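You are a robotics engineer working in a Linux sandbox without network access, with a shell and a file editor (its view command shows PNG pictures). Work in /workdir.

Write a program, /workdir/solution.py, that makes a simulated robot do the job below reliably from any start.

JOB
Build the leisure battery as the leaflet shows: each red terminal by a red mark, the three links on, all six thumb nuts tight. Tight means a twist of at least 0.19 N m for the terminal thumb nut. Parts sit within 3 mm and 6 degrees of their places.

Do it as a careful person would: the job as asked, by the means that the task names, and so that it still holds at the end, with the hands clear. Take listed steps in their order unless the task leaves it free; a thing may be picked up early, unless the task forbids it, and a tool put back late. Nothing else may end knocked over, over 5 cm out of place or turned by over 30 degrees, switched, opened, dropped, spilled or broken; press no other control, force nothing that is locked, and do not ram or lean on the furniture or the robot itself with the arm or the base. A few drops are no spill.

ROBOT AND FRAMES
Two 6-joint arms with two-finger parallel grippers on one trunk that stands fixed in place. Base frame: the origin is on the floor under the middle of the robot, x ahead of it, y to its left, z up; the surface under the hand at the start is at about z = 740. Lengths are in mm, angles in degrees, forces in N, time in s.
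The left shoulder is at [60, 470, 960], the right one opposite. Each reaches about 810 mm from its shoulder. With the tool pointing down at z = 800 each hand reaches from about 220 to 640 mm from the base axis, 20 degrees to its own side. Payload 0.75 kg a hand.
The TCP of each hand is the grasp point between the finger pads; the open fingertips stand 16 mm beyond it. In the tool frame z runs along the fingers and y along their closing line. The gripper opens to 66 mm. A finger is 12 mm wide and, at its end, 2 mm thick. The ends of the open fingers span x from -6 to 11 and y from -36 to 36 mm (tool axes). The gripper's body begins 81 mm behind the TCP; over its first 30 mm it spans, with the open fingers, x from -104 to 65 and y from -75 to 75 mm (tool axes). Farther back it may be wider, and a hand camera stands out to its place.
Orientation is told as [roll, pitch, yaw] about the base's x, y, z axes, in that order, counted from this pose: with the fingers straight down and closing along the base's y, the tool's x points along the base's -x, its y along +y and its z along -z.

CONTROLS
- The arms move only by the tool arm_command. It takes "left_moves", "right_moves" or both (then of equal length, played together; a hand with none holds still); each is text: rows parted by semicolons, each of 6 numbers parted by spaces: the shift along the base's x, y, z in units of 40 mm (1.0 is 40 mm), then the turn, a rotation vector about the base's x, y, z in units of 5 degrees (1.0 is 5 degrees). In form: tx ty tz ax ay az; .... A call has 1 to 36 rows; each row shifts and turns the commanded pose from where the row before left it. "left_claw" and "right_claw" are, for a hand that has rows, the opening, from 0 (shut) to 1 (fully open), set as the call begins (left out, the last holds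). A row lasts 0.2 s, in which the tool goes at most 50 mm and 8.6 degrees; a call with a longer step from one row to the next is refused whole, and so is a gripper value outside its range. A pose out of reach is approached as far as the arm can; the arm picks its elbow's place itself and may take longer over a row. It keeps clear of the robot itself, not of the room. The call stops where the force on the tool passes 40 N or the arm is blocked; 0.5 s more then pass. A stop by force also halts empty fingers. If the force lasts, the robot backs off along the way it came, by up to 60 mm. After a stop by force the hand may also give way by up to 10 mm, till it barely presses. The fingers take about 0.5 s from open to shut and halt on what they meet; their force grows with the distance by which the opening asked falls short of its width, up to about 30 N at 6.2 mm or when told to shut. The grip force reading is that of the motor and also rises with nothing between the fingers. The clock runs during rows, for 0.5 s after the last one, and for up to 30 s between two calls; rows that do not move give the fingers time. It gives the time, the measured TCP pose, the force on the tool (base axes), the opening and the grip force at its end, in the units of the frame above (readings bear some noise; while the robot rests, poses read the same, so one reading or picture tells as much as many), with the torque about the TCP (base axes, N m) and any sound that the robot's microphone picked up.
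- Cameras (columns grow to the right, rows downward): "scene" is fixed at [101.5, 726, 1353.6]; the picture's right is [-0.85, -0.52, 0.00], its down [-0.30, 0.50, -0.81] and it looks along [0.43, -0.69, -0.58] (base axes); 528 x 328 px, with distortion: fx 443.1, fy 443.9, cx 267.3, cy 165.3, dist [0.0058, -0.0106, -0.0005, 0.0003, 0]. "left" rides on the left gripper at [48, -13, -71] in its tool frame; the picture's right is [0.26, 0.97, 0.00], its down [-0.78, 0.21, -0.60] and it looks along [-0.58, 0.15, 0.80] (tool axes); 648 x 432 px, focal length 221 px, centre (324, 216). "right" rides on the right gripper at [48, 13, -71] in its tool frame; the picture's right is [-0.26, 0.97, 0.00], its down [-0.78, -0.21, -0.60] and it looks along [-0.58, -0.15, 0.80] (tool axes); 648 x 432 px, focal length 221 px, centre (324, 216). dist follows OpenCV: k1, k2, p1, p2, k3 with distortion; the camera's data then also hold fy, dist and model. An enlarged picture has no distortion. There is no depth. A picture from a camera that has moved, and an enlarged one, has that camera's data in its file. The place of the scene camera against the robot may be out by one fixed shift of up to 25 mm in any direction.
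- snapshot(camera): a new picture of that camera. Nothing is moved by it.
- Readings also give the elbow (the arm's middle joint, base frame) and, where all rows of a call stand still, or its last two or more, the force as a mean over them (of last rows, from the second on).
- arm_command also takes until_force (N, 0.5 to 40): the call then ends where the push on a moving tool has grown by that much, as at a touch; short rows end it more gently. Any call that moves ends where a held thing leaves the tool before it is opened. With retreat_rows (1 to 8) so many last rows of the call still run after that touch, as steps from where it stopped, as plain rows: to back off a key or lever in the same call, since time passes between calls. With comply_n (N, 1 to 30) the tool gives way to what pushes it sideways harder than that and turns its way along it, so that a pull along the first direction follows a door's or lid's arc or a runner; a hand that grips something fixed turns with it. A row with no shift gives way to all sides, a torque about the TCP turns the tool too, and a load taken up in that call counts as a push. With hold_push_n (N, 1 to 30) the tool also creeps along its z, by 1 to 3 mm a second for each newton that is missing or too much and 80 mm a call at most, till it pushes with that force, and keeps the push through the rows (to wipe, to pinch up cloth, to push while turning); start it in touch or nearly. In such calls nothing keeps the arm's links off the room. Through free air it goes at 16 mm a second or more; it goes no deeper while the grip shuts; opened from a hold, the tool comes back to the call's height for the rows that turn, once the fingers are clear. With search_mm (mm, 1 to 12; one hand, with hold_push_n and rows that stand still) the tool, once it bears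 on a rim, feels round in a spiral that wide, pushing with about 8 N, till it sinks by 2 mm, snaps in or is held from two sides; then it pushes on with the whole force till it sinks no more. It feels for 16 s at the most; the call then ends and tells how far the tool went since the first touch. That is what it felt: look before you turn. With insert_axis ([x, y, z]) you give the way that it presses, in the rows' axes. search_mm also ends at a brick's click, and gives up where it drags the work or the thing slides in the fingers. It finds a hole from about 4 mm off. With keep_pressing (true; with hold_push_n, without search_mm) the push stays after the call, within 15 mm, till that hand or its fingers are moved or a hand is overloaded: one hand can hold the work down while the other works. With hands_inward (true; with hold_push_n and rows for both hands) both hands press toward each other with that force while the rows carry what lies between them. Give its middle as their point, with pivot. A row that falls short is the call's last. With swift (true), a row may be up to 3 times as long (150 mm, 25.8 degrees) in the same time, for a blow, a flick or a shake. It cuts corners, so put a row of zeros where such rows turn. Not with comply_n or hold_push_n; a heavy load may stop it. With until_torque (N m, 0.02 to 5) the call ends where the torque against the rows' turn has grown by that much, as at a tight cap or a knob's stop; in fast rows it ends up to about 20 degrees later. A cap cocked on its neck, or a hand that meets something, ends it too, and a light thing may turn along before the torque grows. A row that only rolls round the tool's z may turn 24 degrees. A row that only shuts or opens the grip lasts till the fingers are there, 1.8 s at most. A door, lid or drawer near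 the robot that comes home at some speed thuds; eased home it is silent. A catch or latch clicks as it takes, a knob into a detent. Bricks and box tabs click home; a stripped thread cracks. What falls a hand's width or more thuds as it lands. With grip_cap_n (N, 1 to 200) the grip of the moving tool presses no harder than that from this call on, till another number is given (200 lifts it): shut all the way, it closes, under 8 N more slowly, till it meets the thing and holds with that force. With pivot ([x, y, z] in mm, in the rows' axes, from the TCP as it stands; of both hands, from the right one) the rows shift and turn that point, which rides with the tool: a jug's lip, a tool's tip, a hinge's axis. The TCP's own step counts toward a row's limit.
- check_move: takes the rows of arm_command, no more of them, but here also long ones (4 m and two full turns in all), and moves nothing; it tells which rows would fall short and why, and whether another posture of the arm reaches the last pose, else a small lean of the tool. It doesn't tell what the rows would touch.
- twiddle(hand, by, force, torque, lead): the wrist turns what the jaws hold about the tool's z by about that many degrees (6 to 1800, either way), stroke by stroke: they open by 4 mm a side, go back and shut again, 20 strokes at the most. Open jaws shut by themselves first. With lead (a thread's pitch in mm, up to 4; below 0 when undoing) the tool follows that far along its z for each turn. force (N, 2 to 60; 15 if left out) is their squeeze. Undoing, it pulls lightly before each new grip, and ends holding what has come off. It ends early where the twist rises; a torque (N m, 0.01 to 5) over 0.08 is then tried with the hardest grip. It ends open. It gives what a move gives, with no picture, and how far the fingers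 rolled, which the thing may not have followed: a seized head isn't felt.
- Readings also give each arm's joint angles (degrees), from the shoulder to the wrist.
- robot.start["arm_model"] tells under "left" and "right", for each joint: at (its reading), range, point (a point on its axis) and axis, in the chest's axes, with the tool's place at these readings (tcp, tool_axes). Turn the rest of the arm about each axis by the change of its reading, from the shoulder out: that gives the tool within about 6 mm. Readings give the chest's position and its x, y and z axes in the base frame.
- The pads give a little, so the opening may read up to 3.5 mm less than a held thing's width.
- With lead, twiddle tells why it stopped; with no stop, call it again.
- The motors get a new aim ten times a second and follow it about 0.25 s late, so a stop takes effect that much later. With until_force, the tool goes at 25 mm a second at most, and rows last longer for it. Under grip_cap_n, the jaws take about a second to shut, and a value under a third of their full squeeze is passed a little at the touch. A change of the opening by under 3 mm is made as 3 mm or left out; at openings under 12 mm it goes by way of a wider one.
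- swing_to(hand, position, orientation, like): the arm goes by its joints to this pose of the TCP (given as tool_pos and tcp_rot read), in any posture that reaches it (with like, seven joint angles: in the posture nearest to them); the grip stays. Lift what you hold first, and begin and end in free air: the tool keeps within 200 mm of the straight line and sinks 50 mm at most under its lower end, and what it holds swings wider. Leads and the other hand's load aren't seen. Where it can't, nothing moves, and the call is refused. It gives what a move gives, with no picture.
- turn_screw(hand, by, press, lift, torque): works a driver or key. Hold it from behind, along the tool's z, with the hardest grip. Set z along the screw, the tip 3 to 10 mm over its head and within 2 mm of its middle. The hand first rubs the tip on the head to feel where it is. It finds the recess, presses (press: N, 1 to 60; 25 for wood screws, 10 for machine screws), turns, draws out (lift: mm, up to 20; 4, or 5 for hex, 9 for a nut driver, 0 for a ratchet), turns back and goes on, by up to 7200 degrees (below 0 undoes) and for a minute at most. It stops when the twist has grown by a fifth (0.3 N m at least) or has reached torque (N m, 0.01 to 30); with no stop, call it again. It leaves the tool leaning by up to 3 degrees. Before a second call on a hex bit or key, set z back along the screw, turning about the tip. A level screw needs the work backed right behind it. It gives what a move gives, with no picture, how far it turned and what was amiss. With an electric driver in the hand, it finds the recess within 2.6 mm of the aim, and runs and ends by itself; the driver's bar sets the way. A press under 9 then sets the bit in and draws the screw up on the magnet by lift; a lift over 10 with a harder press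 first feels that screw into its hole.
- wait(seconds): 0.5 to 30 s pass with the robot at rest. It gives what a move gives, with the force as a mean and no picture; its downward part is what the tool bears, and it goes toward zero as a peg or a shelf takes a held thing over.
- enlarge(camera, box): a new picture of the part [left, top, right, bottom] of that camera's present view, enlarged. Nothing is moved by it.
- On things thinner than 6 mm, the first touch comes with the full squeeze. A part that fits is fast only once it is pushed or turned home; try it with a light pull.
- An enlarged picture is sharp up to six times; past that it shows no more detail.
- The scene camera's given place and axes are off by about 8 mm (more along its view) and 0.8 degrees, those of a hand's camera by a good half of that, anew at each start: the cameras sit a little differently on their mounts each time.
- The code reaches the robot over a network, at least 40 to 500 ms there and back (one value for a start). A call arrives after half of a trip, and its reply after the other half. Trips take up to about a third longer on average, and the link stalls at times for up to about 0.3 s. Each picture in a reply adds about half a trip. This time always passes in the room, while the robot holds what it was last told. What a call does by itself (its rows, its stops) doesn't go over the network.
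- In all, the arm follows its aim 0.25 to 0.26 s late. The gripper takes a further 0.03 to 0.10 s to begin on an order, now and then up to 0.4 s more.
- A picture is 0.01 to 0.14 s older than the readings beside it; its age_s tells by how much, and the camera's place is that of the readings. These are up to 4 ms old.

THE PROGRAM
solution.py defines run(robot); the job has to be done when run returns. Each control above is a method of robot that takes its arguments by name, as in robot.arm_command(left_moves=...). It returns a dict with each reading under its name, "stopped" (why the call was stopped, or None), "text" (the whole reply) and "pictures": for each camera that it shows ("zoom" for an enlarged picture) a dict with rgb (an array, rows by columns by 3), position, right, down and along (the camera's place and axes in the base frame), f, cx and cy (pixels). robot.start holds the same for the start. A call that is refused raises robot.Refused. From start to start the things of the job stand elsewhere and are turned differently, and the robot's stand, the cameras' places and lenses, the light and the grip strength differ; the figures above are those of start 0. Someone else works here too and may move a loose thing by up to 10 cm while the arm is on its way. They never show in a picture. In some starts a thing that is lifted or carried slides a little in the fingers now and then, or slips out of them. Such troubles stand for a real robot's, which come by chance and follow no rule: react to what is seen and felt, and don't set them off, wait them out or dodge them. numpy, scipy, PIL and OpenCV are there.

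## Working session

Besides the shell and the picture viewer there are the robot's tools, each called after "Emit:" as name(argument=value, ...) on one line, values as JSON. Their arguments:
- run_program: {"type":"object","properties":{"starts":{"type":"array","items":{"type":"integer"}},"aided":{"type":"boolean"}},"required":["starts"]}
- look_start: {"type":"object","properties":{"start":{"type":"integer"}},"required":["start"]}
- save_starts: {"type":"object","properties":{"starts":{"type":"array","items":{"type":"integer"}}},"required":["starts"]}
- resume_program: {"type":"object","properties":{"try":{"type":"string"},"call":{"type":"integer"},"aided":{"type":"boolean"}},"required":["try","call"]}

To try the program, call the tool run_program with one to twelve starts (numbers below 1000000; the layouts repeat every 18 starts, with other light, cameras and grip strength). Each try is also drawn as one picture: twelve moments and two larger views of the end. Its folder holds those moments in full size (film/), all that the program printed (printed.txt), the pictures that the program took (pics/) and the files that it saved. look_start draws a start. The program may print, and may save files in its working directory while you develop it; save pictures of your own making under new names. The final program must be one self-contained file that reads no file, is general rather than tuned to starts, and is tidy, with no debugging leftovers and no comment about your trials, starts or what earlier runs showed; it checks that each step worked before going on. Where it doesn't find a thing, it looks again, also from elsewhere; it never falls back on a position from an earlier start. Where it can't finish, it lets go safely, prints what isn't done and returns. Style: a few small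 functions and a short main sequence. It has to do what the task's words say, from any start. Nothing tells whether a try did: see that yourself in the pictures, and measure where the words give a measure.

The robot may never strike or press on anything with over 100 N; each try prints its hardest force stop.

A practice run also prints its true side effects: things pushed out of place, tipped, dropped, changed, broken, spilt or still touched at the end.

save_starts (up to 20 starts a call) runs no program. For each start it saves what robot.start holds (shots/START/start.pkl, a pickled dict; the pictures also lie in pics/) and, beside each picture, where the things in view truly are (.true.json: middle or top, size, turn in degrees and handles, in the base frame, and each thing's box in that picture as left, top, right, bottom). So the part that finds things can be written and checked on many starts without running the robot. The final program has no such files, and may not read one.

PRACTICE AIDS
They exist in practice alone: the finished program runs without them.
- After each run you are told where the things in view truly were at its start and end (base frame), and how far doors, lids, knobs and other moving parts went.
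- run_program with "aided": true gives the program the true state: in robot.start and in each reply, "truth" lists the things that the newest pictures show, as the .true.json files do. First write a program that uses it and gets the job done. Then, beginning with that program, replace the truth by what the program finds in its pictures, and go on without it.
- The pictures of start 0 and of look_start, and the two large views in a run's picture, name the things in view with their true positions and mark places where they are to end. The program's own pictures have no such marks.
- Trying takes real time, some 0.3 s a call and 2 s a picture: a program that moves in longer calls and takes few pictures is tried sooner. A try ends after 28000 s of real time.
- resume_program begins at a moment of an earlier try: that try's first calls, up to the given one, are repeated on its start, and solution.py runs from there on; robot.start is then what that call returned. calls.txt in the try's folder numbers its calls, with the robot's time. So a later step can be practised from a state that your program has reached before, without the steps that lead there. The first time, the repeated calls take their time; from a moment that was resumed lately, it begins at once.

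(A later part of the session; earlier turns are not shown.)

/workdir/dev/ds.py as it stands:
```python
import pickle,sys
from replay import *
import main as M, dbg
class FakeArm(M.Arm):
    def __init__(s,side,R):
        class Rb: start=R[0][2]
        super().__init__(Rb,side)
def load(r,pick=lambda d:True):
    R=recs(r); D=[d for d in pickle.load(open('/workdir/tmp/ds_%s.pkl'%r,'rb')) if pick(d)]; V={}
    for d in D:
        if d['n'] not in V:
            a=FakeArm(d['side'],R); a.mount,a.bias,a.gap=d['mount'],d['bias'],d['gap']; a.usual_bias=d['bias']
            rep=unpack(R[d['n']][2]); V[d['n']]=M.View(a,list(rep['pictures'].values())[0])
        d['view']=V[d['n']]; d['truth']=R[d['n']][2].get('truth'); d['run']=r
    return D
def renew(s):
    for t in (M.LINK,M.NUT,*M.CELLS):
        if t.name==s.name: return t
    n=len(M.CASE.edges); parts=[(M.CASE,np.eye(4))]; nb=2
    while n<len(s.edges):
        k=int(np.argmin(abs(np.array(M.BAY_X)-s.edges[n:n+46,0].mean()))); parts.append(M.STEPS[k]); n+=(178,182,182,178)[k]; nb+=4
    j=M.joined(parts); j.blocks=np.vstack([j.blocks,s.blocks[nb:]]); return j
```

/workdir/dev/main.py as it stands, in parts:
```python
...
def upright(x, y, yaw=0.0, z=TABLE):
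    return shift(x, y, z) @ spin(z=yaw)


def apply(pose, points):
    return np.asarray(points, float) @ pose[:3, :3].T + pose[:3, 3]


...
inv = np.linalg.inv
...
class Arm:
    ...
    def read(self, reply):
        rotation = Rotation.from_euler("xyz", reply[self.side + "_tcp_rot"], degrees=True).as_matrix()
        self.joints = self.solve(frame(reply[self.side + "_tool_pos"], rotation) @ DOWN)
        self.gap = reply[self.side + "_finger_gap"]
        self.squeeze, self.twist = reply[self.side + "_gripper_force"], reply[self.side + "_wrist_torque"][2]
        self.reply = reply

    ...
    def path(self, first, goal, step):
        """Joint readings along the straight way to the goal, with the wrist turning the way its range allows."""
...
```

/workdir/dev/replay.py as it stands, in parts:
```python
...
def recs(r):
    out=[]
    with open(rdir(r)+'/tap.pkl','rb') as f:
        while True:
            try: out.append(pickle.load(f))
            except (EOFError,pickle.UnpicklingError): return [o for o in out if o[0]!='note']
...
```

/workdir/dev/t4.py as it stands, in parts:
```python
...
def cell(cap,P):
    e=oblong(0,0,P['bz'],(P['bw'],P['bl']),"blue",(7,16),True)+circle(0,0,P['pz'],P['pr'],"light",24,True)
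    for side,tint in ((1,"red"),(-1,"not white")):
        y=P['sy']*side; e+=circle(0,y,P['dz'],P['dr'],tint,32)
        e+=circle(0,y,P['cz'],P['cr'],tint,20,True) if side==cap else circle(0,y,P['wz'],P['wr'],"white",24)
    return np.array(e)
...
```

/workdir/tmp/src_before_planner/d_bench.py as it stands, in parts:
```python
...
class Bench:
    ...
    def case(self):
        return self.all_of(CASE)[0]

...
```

View /workdir/tmp/s.png

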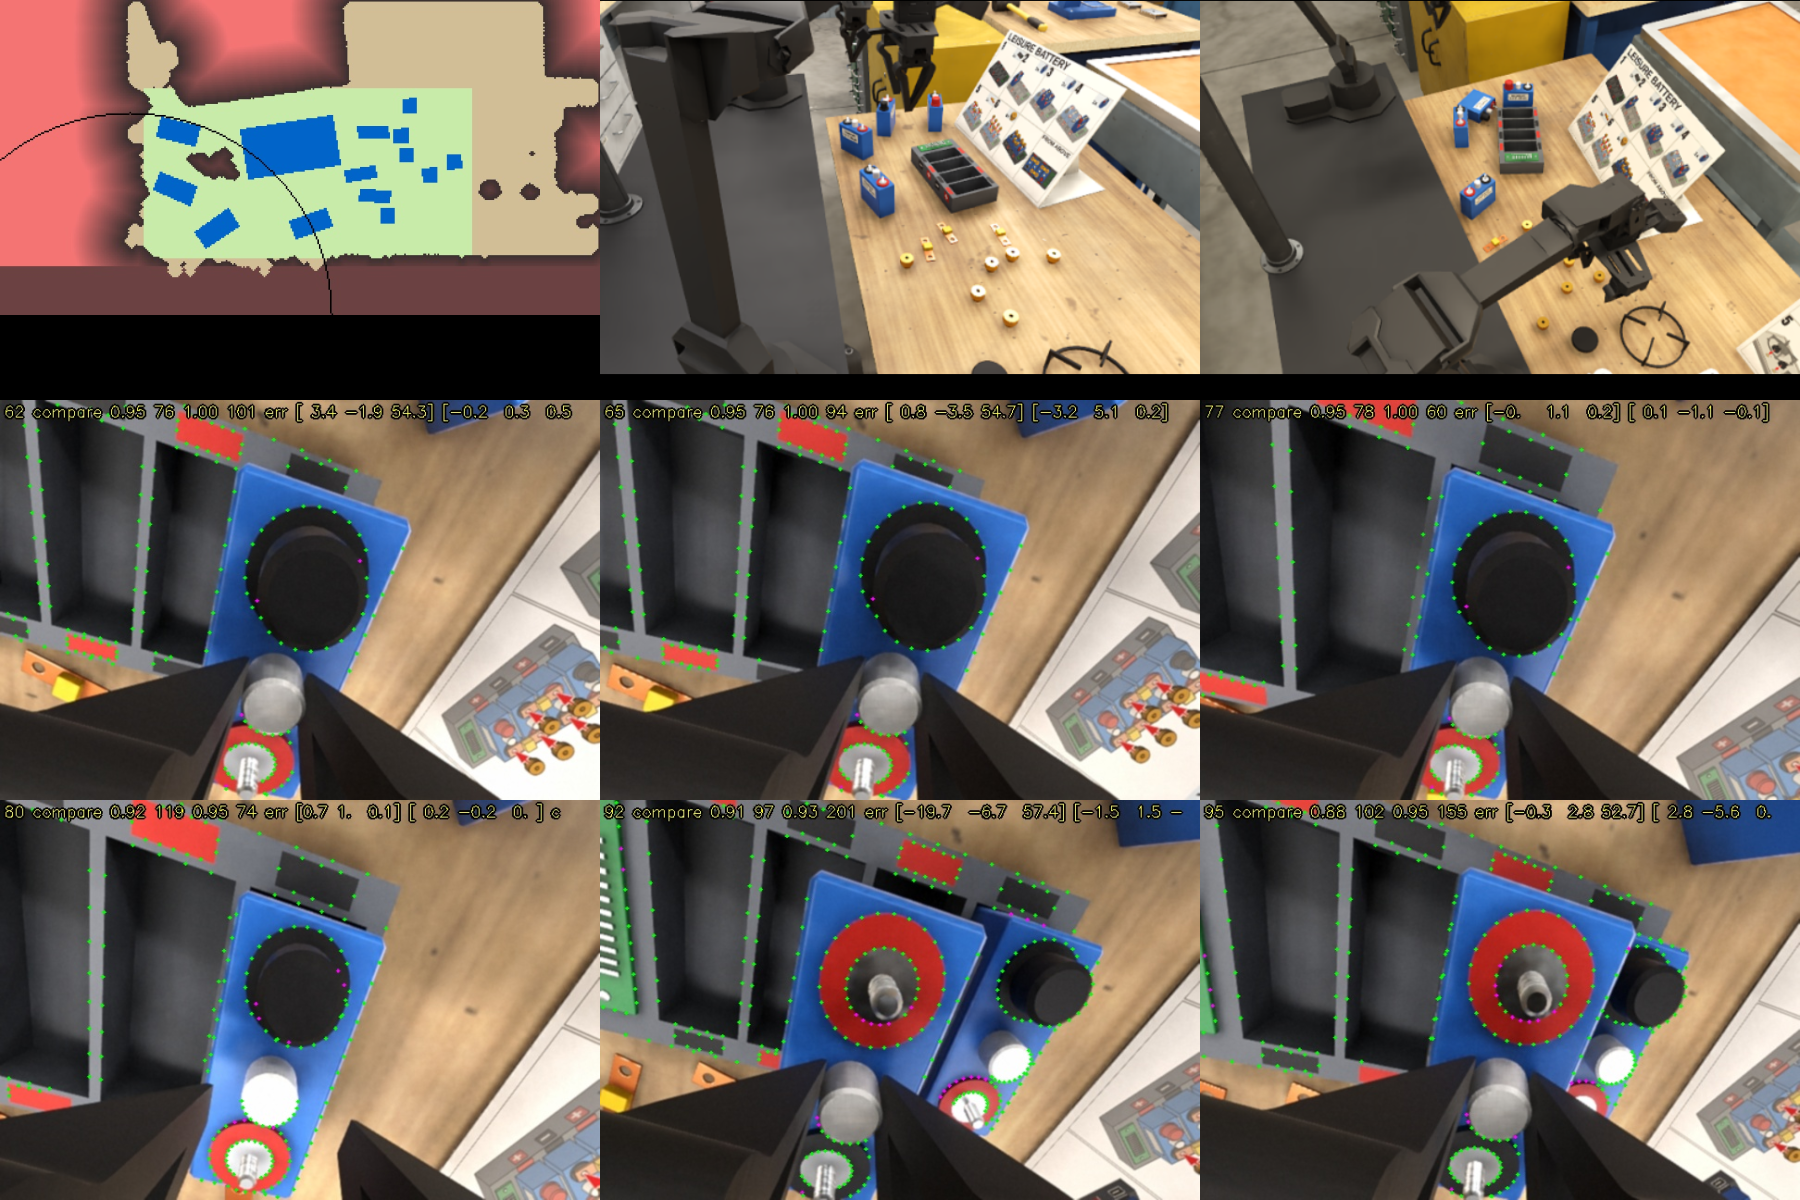

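```bash
cd /workdir; cat > dev/dip.py <<'E'
"""dip.py RUN from to : the held cell's true low corner in the bay's frame"""
import sys; sys.path[:0]=['/workdir/dev']
from ds import *
from main import *
np.set_printoptions(precision=1,suppress=True,linewidth=200)
R=recs(sys.argv[1]); a=FakeArm('left',R)
for n in range(int(sys.argv[2]),int(sys.argv[3])+1):
    name,k,r=R[n]
    if name!='arm_command': print(n,name); continue
    T=r['truth']; c=[t for t in T if t['name']=='cell case']
    if c: case=upright(*c[0]['centre'][:2],c[0]['yaw'])
    a.read(r); p=a.pose; cell=min([t for t in T if t['name'].endswith(' cell')],key=lambda t:np.linalg.norm(np.array(t['centre'])-p[:3,3]))
    rows=np.array([[float(v) for v in x.split()] for x in k['left_moves'].split(';')]).sum(0)
    Q=case[:3,:3].T
    print(n,'cmd',Q@rows[:3]*40,Q@rows[3:]*5,'tcp',apply(inv(case),p[:3,3]),'tilt',np.degrees(-Q@p[:3,2])[:2],'cell',apply(inv(case),cell['centre']),cell['tilt'],cell['yaw']-c[0]['yaw'] if c else '','F',Q@r['left_contact_force'],'case',c[0]['centre'] if c else '')
E
python3 dev/dip.py 29_17 92 112; for s in 2 5 14 17; do echo $s $(grep " dip " runs/029_start$s/dbg.txt | cut -d' ' -f3,4 | tr '\n' ';'); done
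```

```text
92 enlarge
93 cmd [-5.9 -0.2 -6. ] [-4.6  6.4  0.5] tcp [-26.3   9.5 156.6] tilt [6.3 0.8] cell [-35.    1.4 109. ] 7 180.0 F [-0.   1.4 -3.9] case [344.0, 159.0, 764.0]
94 cmd [-5.6  1.8  4.3] [ 0.2  0.7 -0.2] tcp [-27.9   8.1 155.8] tilt [6.8 1.3] cell [-37.1  -0.4 108. ] 7 180.0 F [ 1.5 -3.7 -5.4] case [344.0, 159.0, 764.0]
95 enlarge
96 cmd [-4.5  0.9 -5.9] [ 0.2 -0.6 -0.2] tcp [-31.7   9.6 151.8] tilt [6.5 1.3] cell [-41.    1.9 104. ] 7 180.0 F [ 3.9 -4.2 -5.8] case [344.0, 159.0, 764.0]
97 cmd [ 3.3 -5.2 -7.1] [-0.8 -0.8  0.3] tcp [-31.5   8.7 149.7] tilt [5.9 1.2] cell [-40.    0.8 102. ] 7 180.0 F [ 0.   0.5 -4.1] case [344.0, 159.0, 764.0]
98 cmd [ 0.6  0.9 -9.9] [-0.5  0.7 -0.5] tcp [-33.3   7.9 142.1] tilt [6.6 1.7] cell [-42.1  -0.1  94. ] 7 180.0 F [ 0.4 -0.8  0.9] case [344.0, 159.0, 764.0]
99 cmd [ 8.6  7.7 -4.5] [ 0.6 -0.7  0.1] tcp [-31.9   9.6 140.7] tilt [6.7 1.7] cell [-41.    1.9  93. ] 7 180.0 F [ 0.9 -3.7  7.7] case [344.0, 159.0, 764.0]
100 cmd [-12.1  -0.3  -9. ] [ 3.8 -4.3 -0.6] tcp [-41.5   7.3 140.9] tilt [ 2.7 -2.4] cell [-46.    1.2  93. ] 2 179.0 F [  8.8 -13.7  21.4] case [344.0, 159.0, 764.0]
101 cmd [ 9.7 -0.3 32.3] [ 0.1 -0.3 -0.8] tcp [-24.2  11.2 142.9] tilt [-0.1 -1.2] cell [-26.7   4.9  95. ] 1 179.0 F [-0.1  0.9 -9.4] case [344.0, 159.0, 764.0]
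102 cmd [-14.1  -8.3  16.7] [0.3 2.  2. ] tcp [-36.4   3.6 155.3] tilt [ 1.5 -1.1] cell [-41.3  -3.1 107. ] 2 181.0 F [-0.5  1.  -9.5] case [344.0, 159.0, 764.0]
103 enlarge
104 cmd [11.4  6.  -2.8] [-3.5  3.5 -0.5] tcp [-28.4  12.7 157.2] tilt [5.5 1.7] cell [-36.8   3.6 110. ] 7 180.0 F [-5.   5.9 -7.2] case [344.0, 159.0, 764.0]
105 cmd [-2.7 -5.9 -3.5] [-0.6 -0.1 -0.2] tcp [-30.6   7.7 155. ] tilt [5.7 2.3] cell [-39.3  -2.3 108. ] 8 180.0 F [-4.1  4.  -7.2] case [344.0, 159.0, 764.0]
106 enlarge
107 cmd [ -0.1   2.1 -19.9] [-0.6 -1.4 -0.1] tcp [-31.   10.3 148.2] tilt [5.4 1.9] cell [-40.    0.8 101. ] 7 180.0 F [-0.  -0.3 -3.6] case [344.0, 159.0, 764.0]
108 cmd [-1.7 -1.7 13.8] [ 0.5  0.9 -0.2] tcp [-31.6   6.9 148.1] tilt [5.1 2.5] cell [-39.3  -3.3 101. ] 7 179.0 F [-2.2  3.7 -6.9] case [344.0, 159.0, 764.0]
109 cmd [  0.8   3.2 -20.6] [-0.3 -0.1  0.4] tcp [-33.5  11.3 141.3] tilt [5.9 1.6] cell [-41.9   2.9  94. ] 7 180.0 F [0.5 0.8 0. ] case [344.0, 159.0, 764.0]
110 cmd [ 9.9  3.6 -4.1] [-0.6 -1.1 -0.2] tcp [-33.    9.9 140. ] tilt [5.9 2. ] cell [-42.    1.9  93. ] 7 180.0 F [-2.4 -1.5  4. ] case [344.0, 159.0, 764.0]
111 cmd [-12.    1.4  -8.4] [ 4.  -4.1 -0.9] tcp [-42.2   7.9 141.3] tilt [ 2.1 -2. ] cell [-46.    1.2  93. ] 2 180.0 F [  7.  -11.4  17.4] case [344.0, 159.0, 764.0]
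112 cmd [10.2 -0.4 31.7] [-0.  -0.6 -0.6] tcp [-22.3  10.4 144. ] tilt [-1.1 -0.2] cell [-24.8   3.7  96. ] 1 179.0 F [-0.   1.2 -9.1] case [344.0, 159.0, 764.0]
2 0 -16.83;0 -18.06;0 -17.28;0 -19.21;
5 0 -18.39;0 -18.40;0 -19.60;0 -19.98;
14 0 -10.94;0 -16.33;0 -17.95;0 -6.73;1 -8.00;2 -8.40;3 -11.25;0 -20.43;
17 0 -1.76;1 -2.06;2 -14.86;0 -2.06;1 -1.58;2 -1.88;3 -1.94;4 -2.11;5 -1.88;0 -4.93;1 -1.79;2 -1.58;3 -2.17;4 -1.90;5 -1.68;0 -3.94;1 -1.78;2 -1.67;3 -1.59;4 -1.56;5 -1.55;0 -4.19;1 -1.80;2 -1.83;3 -1.33;4 -2.30;5 -1.81;
```

```bash
cd /workdir; ls; wc -l src/*; cat src/a_motion.py
```

```text
dev
pics
runs
shots
solution.py
src
start0
tmp
      0 src/__pycache__
    210 src/a_motion.py
    109 src/b_shapes.py
    295 src/c_vision.py
    151 src/d_bench.py
    155 src/e_hands.py
    135 src/f_plan.py
    193 src/g_build.py
   1248 total
"""Builds the leisure battery: four cells into the case, three links on, six thumb nuts tight."""
from itertools import product

import cv2
import numpy as np
from scipy import ndimage, optimize
from scipy.spatial.transform import Rotation

TABLE = 740.0
UP = np.array([0.0, 0.0, 1.0])


class Trouble(Exception):
    """A step did not work out."""


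# ---------------------------------------------------------------- geometry

def turn(vector):
    return cv2.Rodrigues(np.radians(np.asarray(vector, float)))[0]


def turn_of(rotation):
    return Rotation.from_matrix(rotation).as_rotvec(degrees=True)


def frame(position=(0, 0, 0), rotation=np.eye(3)):
    pose = np.eye(4)
    pose[:3, :3], pose[:3, 3] = rotation, position
    return pose


def shift(x=0.0, y=0.0, z=0.0):
    return frame((x, y, z))


def spin(x=0.0, y=0.0, z=0.0):
    return frame(rotation=turn((x, y, z)))


def upright(x, y, yaw=0.0, z=TABLE):
    return shift(x, y, z) @ spin(z=yaw)


def apply(pose, points):
    return np.asarray(points, float) @ pose[:3, :3].T + pose[:3, 3]


def yaw_of(pose):
    return np.degrees(np.arctan2(pose[1, 0], pose[0, 0]))


def lean_of(pose):
    return np.degrees(np.arccos(np.clip(pose[2, 2], -1, 1)))


def apart(a, b):
    """Level distance between two poses."""
    return float(np.hypot(*(a[:2, 3] - b[:2, 3])))


inv = np.linalg.inv
DOWN = spin(y=180)


# ---------------------------------------------------------------- arms

UPPER_ARM, FOREARM, HAND = np.array([60.0, 0.0, 300.0]), 300.0, 199.7
FRICTION = np.array([0.18, 0.8, 0.38, 0.22, 0.3, 0.22])
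STRETCH = 598.0
STILL = np.zeros(6)


def lead(q, slack, weight):
    """How far each joint's aim has to lie off its place: against the arm's weight, a cell's weight and friction."""
    upper, fore, hand = np.cos(np.radians([q[1] - 79, q[1] + q[2], q[1] + q[2] + q[4]]))
    own = [0, 0.9 * upper + 0.5 * fore, 0.3 * fore + 0.6 * hand, 0, 0, 0]
    load = [0, 0.78 * upper + 0.77 * fore + 0.5 * hand, 1.2 * fore + 0.8 * hand, 0, 1.5 * hand, 0]
    return FRICTION * slack * (1 + weight * np.array([0, 0.15, 0.25, 0, 0, 0])) - own - weight * np.array(load)


class Arm:
    """One arm. Poses are true ones as far as known: bias holds how far the joints lie off their readings."""

    def __init__(self, robot, side):
        self.robot, self.side = robot, side
        self.sign = 1 if side == "left" else -1
        self.shoulder = np.array([60.0, 470.0 * self.sign, 960.0])
        along = np.array([-0.5772, 0.1525 * self.sign, 0.8023])
        right = np.array([0.2555 * self.sign, 0.9668, 0.0])
        self.told_mount = frame((47.5, -13 * self.sign, -70.8), np.c_[right, np.cross(along, right), along])
        self.mount = self.told_mount
        self.usual_bias, self.bias, self.slack = np.zeros((3, 6))
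        self.load, self.grip, self.hold, self.weight = None, None, None, 0.0
        self.read(robot.start)

    def read(self, reply):
        rotation = Rotation.from_euler("xyz", reply[self.side + "_tcp_rot"], degrees=True).as_matrix()
        self.joints = self.solve(frame(reply[self.side + "_tool_pos"], rotation) @ DOWN)
        self.gap = reply[self.side + "_finger_gap"]
        self.squeeze, self.twist = reply[self.side + "_gripper_force"], reply[self.side + "_wrist_torque"][2]
        self.reply = reply

    def forward(self, q):
        upper = turn((0, 0, q[0])) @ turn((0, q[1], 0))
        fore = upper @ turn((0, q[2], 0))
        hand = fore @ turn((q[3], 0, 0)) @ turn((0, q[4], 0)) @ turn((q[5], 0, 0))
        position = self.shoulder + upper @ UPPER_ARM + fore[:, 0] * FOREARM + hand[:, 0] * HAND
        return frame(position, hand @ turn((0, 90, 0)))

    def wrist(self, pose):
        return pose[:3, 3] - pose[:3, 2] * HAND - self.shoulder

    def solve(self, pose, stretch=605.9):
        w, upper = self.wrist(pose), np.linalg.norm(UPPER_ARM)
        span = min(np.linalg.norm(w), stretch)
        rise = np.arctan2(w[2], np.hypot(w[0], w[1]))
        above = np.arccos((upper ** 2 + span ** 2 - FOREARM ** 2) / (2 * upper * span))
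        below = np.arccos((FOREARM ** 2 + span ** 2 - upper ** 2) / (2 * FOREARM * span))
        waist, fore = np.degrees([np.arctan2(w[1], w[0]), below - rise])
        shoulder = np.degrees(np.arctan2(UPPER_ARM[2], UPPER_ARM[0]) - rise - above)
        m = (turn((0, 0, waist)) @ turn((0, fore, 0))).T @ pose[:3, :3] @ turn((0, -90, 0))
        hand = [np.arctan2(m[1, 0], -m[2, 0]), np.arccos(np.clip(m[0, 0], -1, 1)), np.arctan2(m[0, 1], m[0, 2])]
        return np.r_[waist, shoulder, fore - shoulder, np.degrees(hand)]

    @property
    def pose(self):
        return self.forward(self.joints + self.bias)

    @property
    def aim(self):
        return self.forward(self.joints + lead(self.joints, self.slack, self.weight))

    def path(self, first, goal, step):
        """Joint readings along the straight way to the goal, with the wrist turning the way its range allows."""
        last = self.solve(goal, STRETCH) - self.bias
        a, b = self.forward(first)[:3, 3], self.forward(last)[:3, 3]
        change = last - first
        angle = np.hypot(change[0] - change[5], change[1] + change[2] + change[4]) + abs(change[3])
        count = int(np.ceil(max(np.linalg.norm(b - a) / step, angle / 6.5, 1)))
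        shares = np.arange(1, count + 1) / count
        return [self.solve(frame(a + (b - a) * s, self.forward(first + change * s)[:3, :3]), 601) for s in shares]

    def rows(self, goals, step, weight=None):
        """Rows that go straight from goal to goal, leading each joint by its sag and friction."""
        rows, before = [], self.joints
        told = self.aim
        self.weight = self.weight if weight is None else weight
        for goal in goals:
            for joints in self.path(before, goal, step):
                self.slack = np.clip(self.slack + (joints - before) / 0.1, -1, 1)
                pose = self.forward(joints + lead(joints, self.slack, self.weight))
                row = np.r_[(pose[:3, 3] - told[:3, 3]) / 40, turn_of(pose[:3, :3] @ told[:3, :3].T) / 5]
                parts = int(np.ceil(max(np.linalg.norm(row[:3]) / 1.24, np.linalg.norm(row[3:]) / 1.7,
                                        abs(joints - before)[2] / (2.5 if self.weight else 6), 1e-9)))
                rows += [row / parts] * parts
                told, before = pose, joints
        return rows

    def play(self, rows, claw=None, **options):
        """Plays the rows and lets the hand come to rest. Tells why it was stopped, if it was."""
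        if claw is not None:
            options[self.side + "_claw"] = float(np.clip(claw / 66, 0, 1))
        rows = [*rows, STILL]
        for k in range(0, len(rows), 36):
            options[self.side + "_moves"] = ";".join(" ".join("%.5f" % v for v in row) for row in rows[k:k + 36])
            self.read(self.robot.arm_command(**options))
            if self.reply["stopped"]: DBG("STOP", self.side, self.pose[:3, 3], self.reply["stopped"][:90])  #DBG
            if self.load and self.gap < self.grip.width / 2:
                name, self.load, self.weight = self.load.shape.name, None, 0.0
                raise Trouble("the %s slipped out of the fingers" % name)
            if self.reply["stopped"]:
                return self.reply["stopped"]
        return None

    def move(self, *goals, step=35.0, weight=None, claw=None):
        return self.play(self.rows(goals, step, weight), claw)

    def roll(self, to, rate=24.0, first=(), **options):
        """Turns the wrist alone to that angle, by rate degrees a row, after the first rows."""
        angle = to - self.joints[5]
        count = int(abs(angle) // rate) + 1
        self.slack[5] = np.sign(angle)
        row = np.r_[0, 0, 0, self.aim[:3, 2] * angle / count / 5]
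        return self.play([*first] + [row] * count, swift=True, **options)

    def reach(self, goal, within=1.0, point=(0, 0, 0), tries=5, **options):
        """Moves to the goal and corrects until the point (tool frame) lies within so many mm of its place."""
        for _ in range(tries):
            stopped = self.move(goal, **options)
            error = inv(goal) @ self.pose
            miss = (apply(error, point) - point) * (1, 1, 0.4)
            DBG("reach", self.side, apply(error, point) - point, turn_of(error[:3, :3]), self.joints + self.bias - self.solve(goal))  #DBG
            if stopped or max(np.linalg.norm(miss), np.linalg.norm(turn_of(error[:3, :3])) * 0.8) < within:
                break
        return stopped

    def grasp(self, width):
        """Sets the fingers to that width in mm while the hand stands still."""
        return self.play([STILL], width)

    def span(self, pose):
        """How far the arm is stretched with the tool at that pose; infinite where its joints can't go there."""
        w, q = self.wrist(pose), self.solve(pose)
        allowed = np.hypot(w[0], w[1]) > 170 and abs(q[5] - self.bias[5]) < 167 and abs(q[3]) < 100 and 12 < q[4] < 120
        return np.linalg.norm(w) if allowed else np.inf

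    def distance(self, points):
        """Level distance from the shoulder."""
        return np.linalg.norm(np.asarray(points)[..., :2] - self.shoulder[:2], axis=-1)wc: src/__pycache__: Is a directory
```

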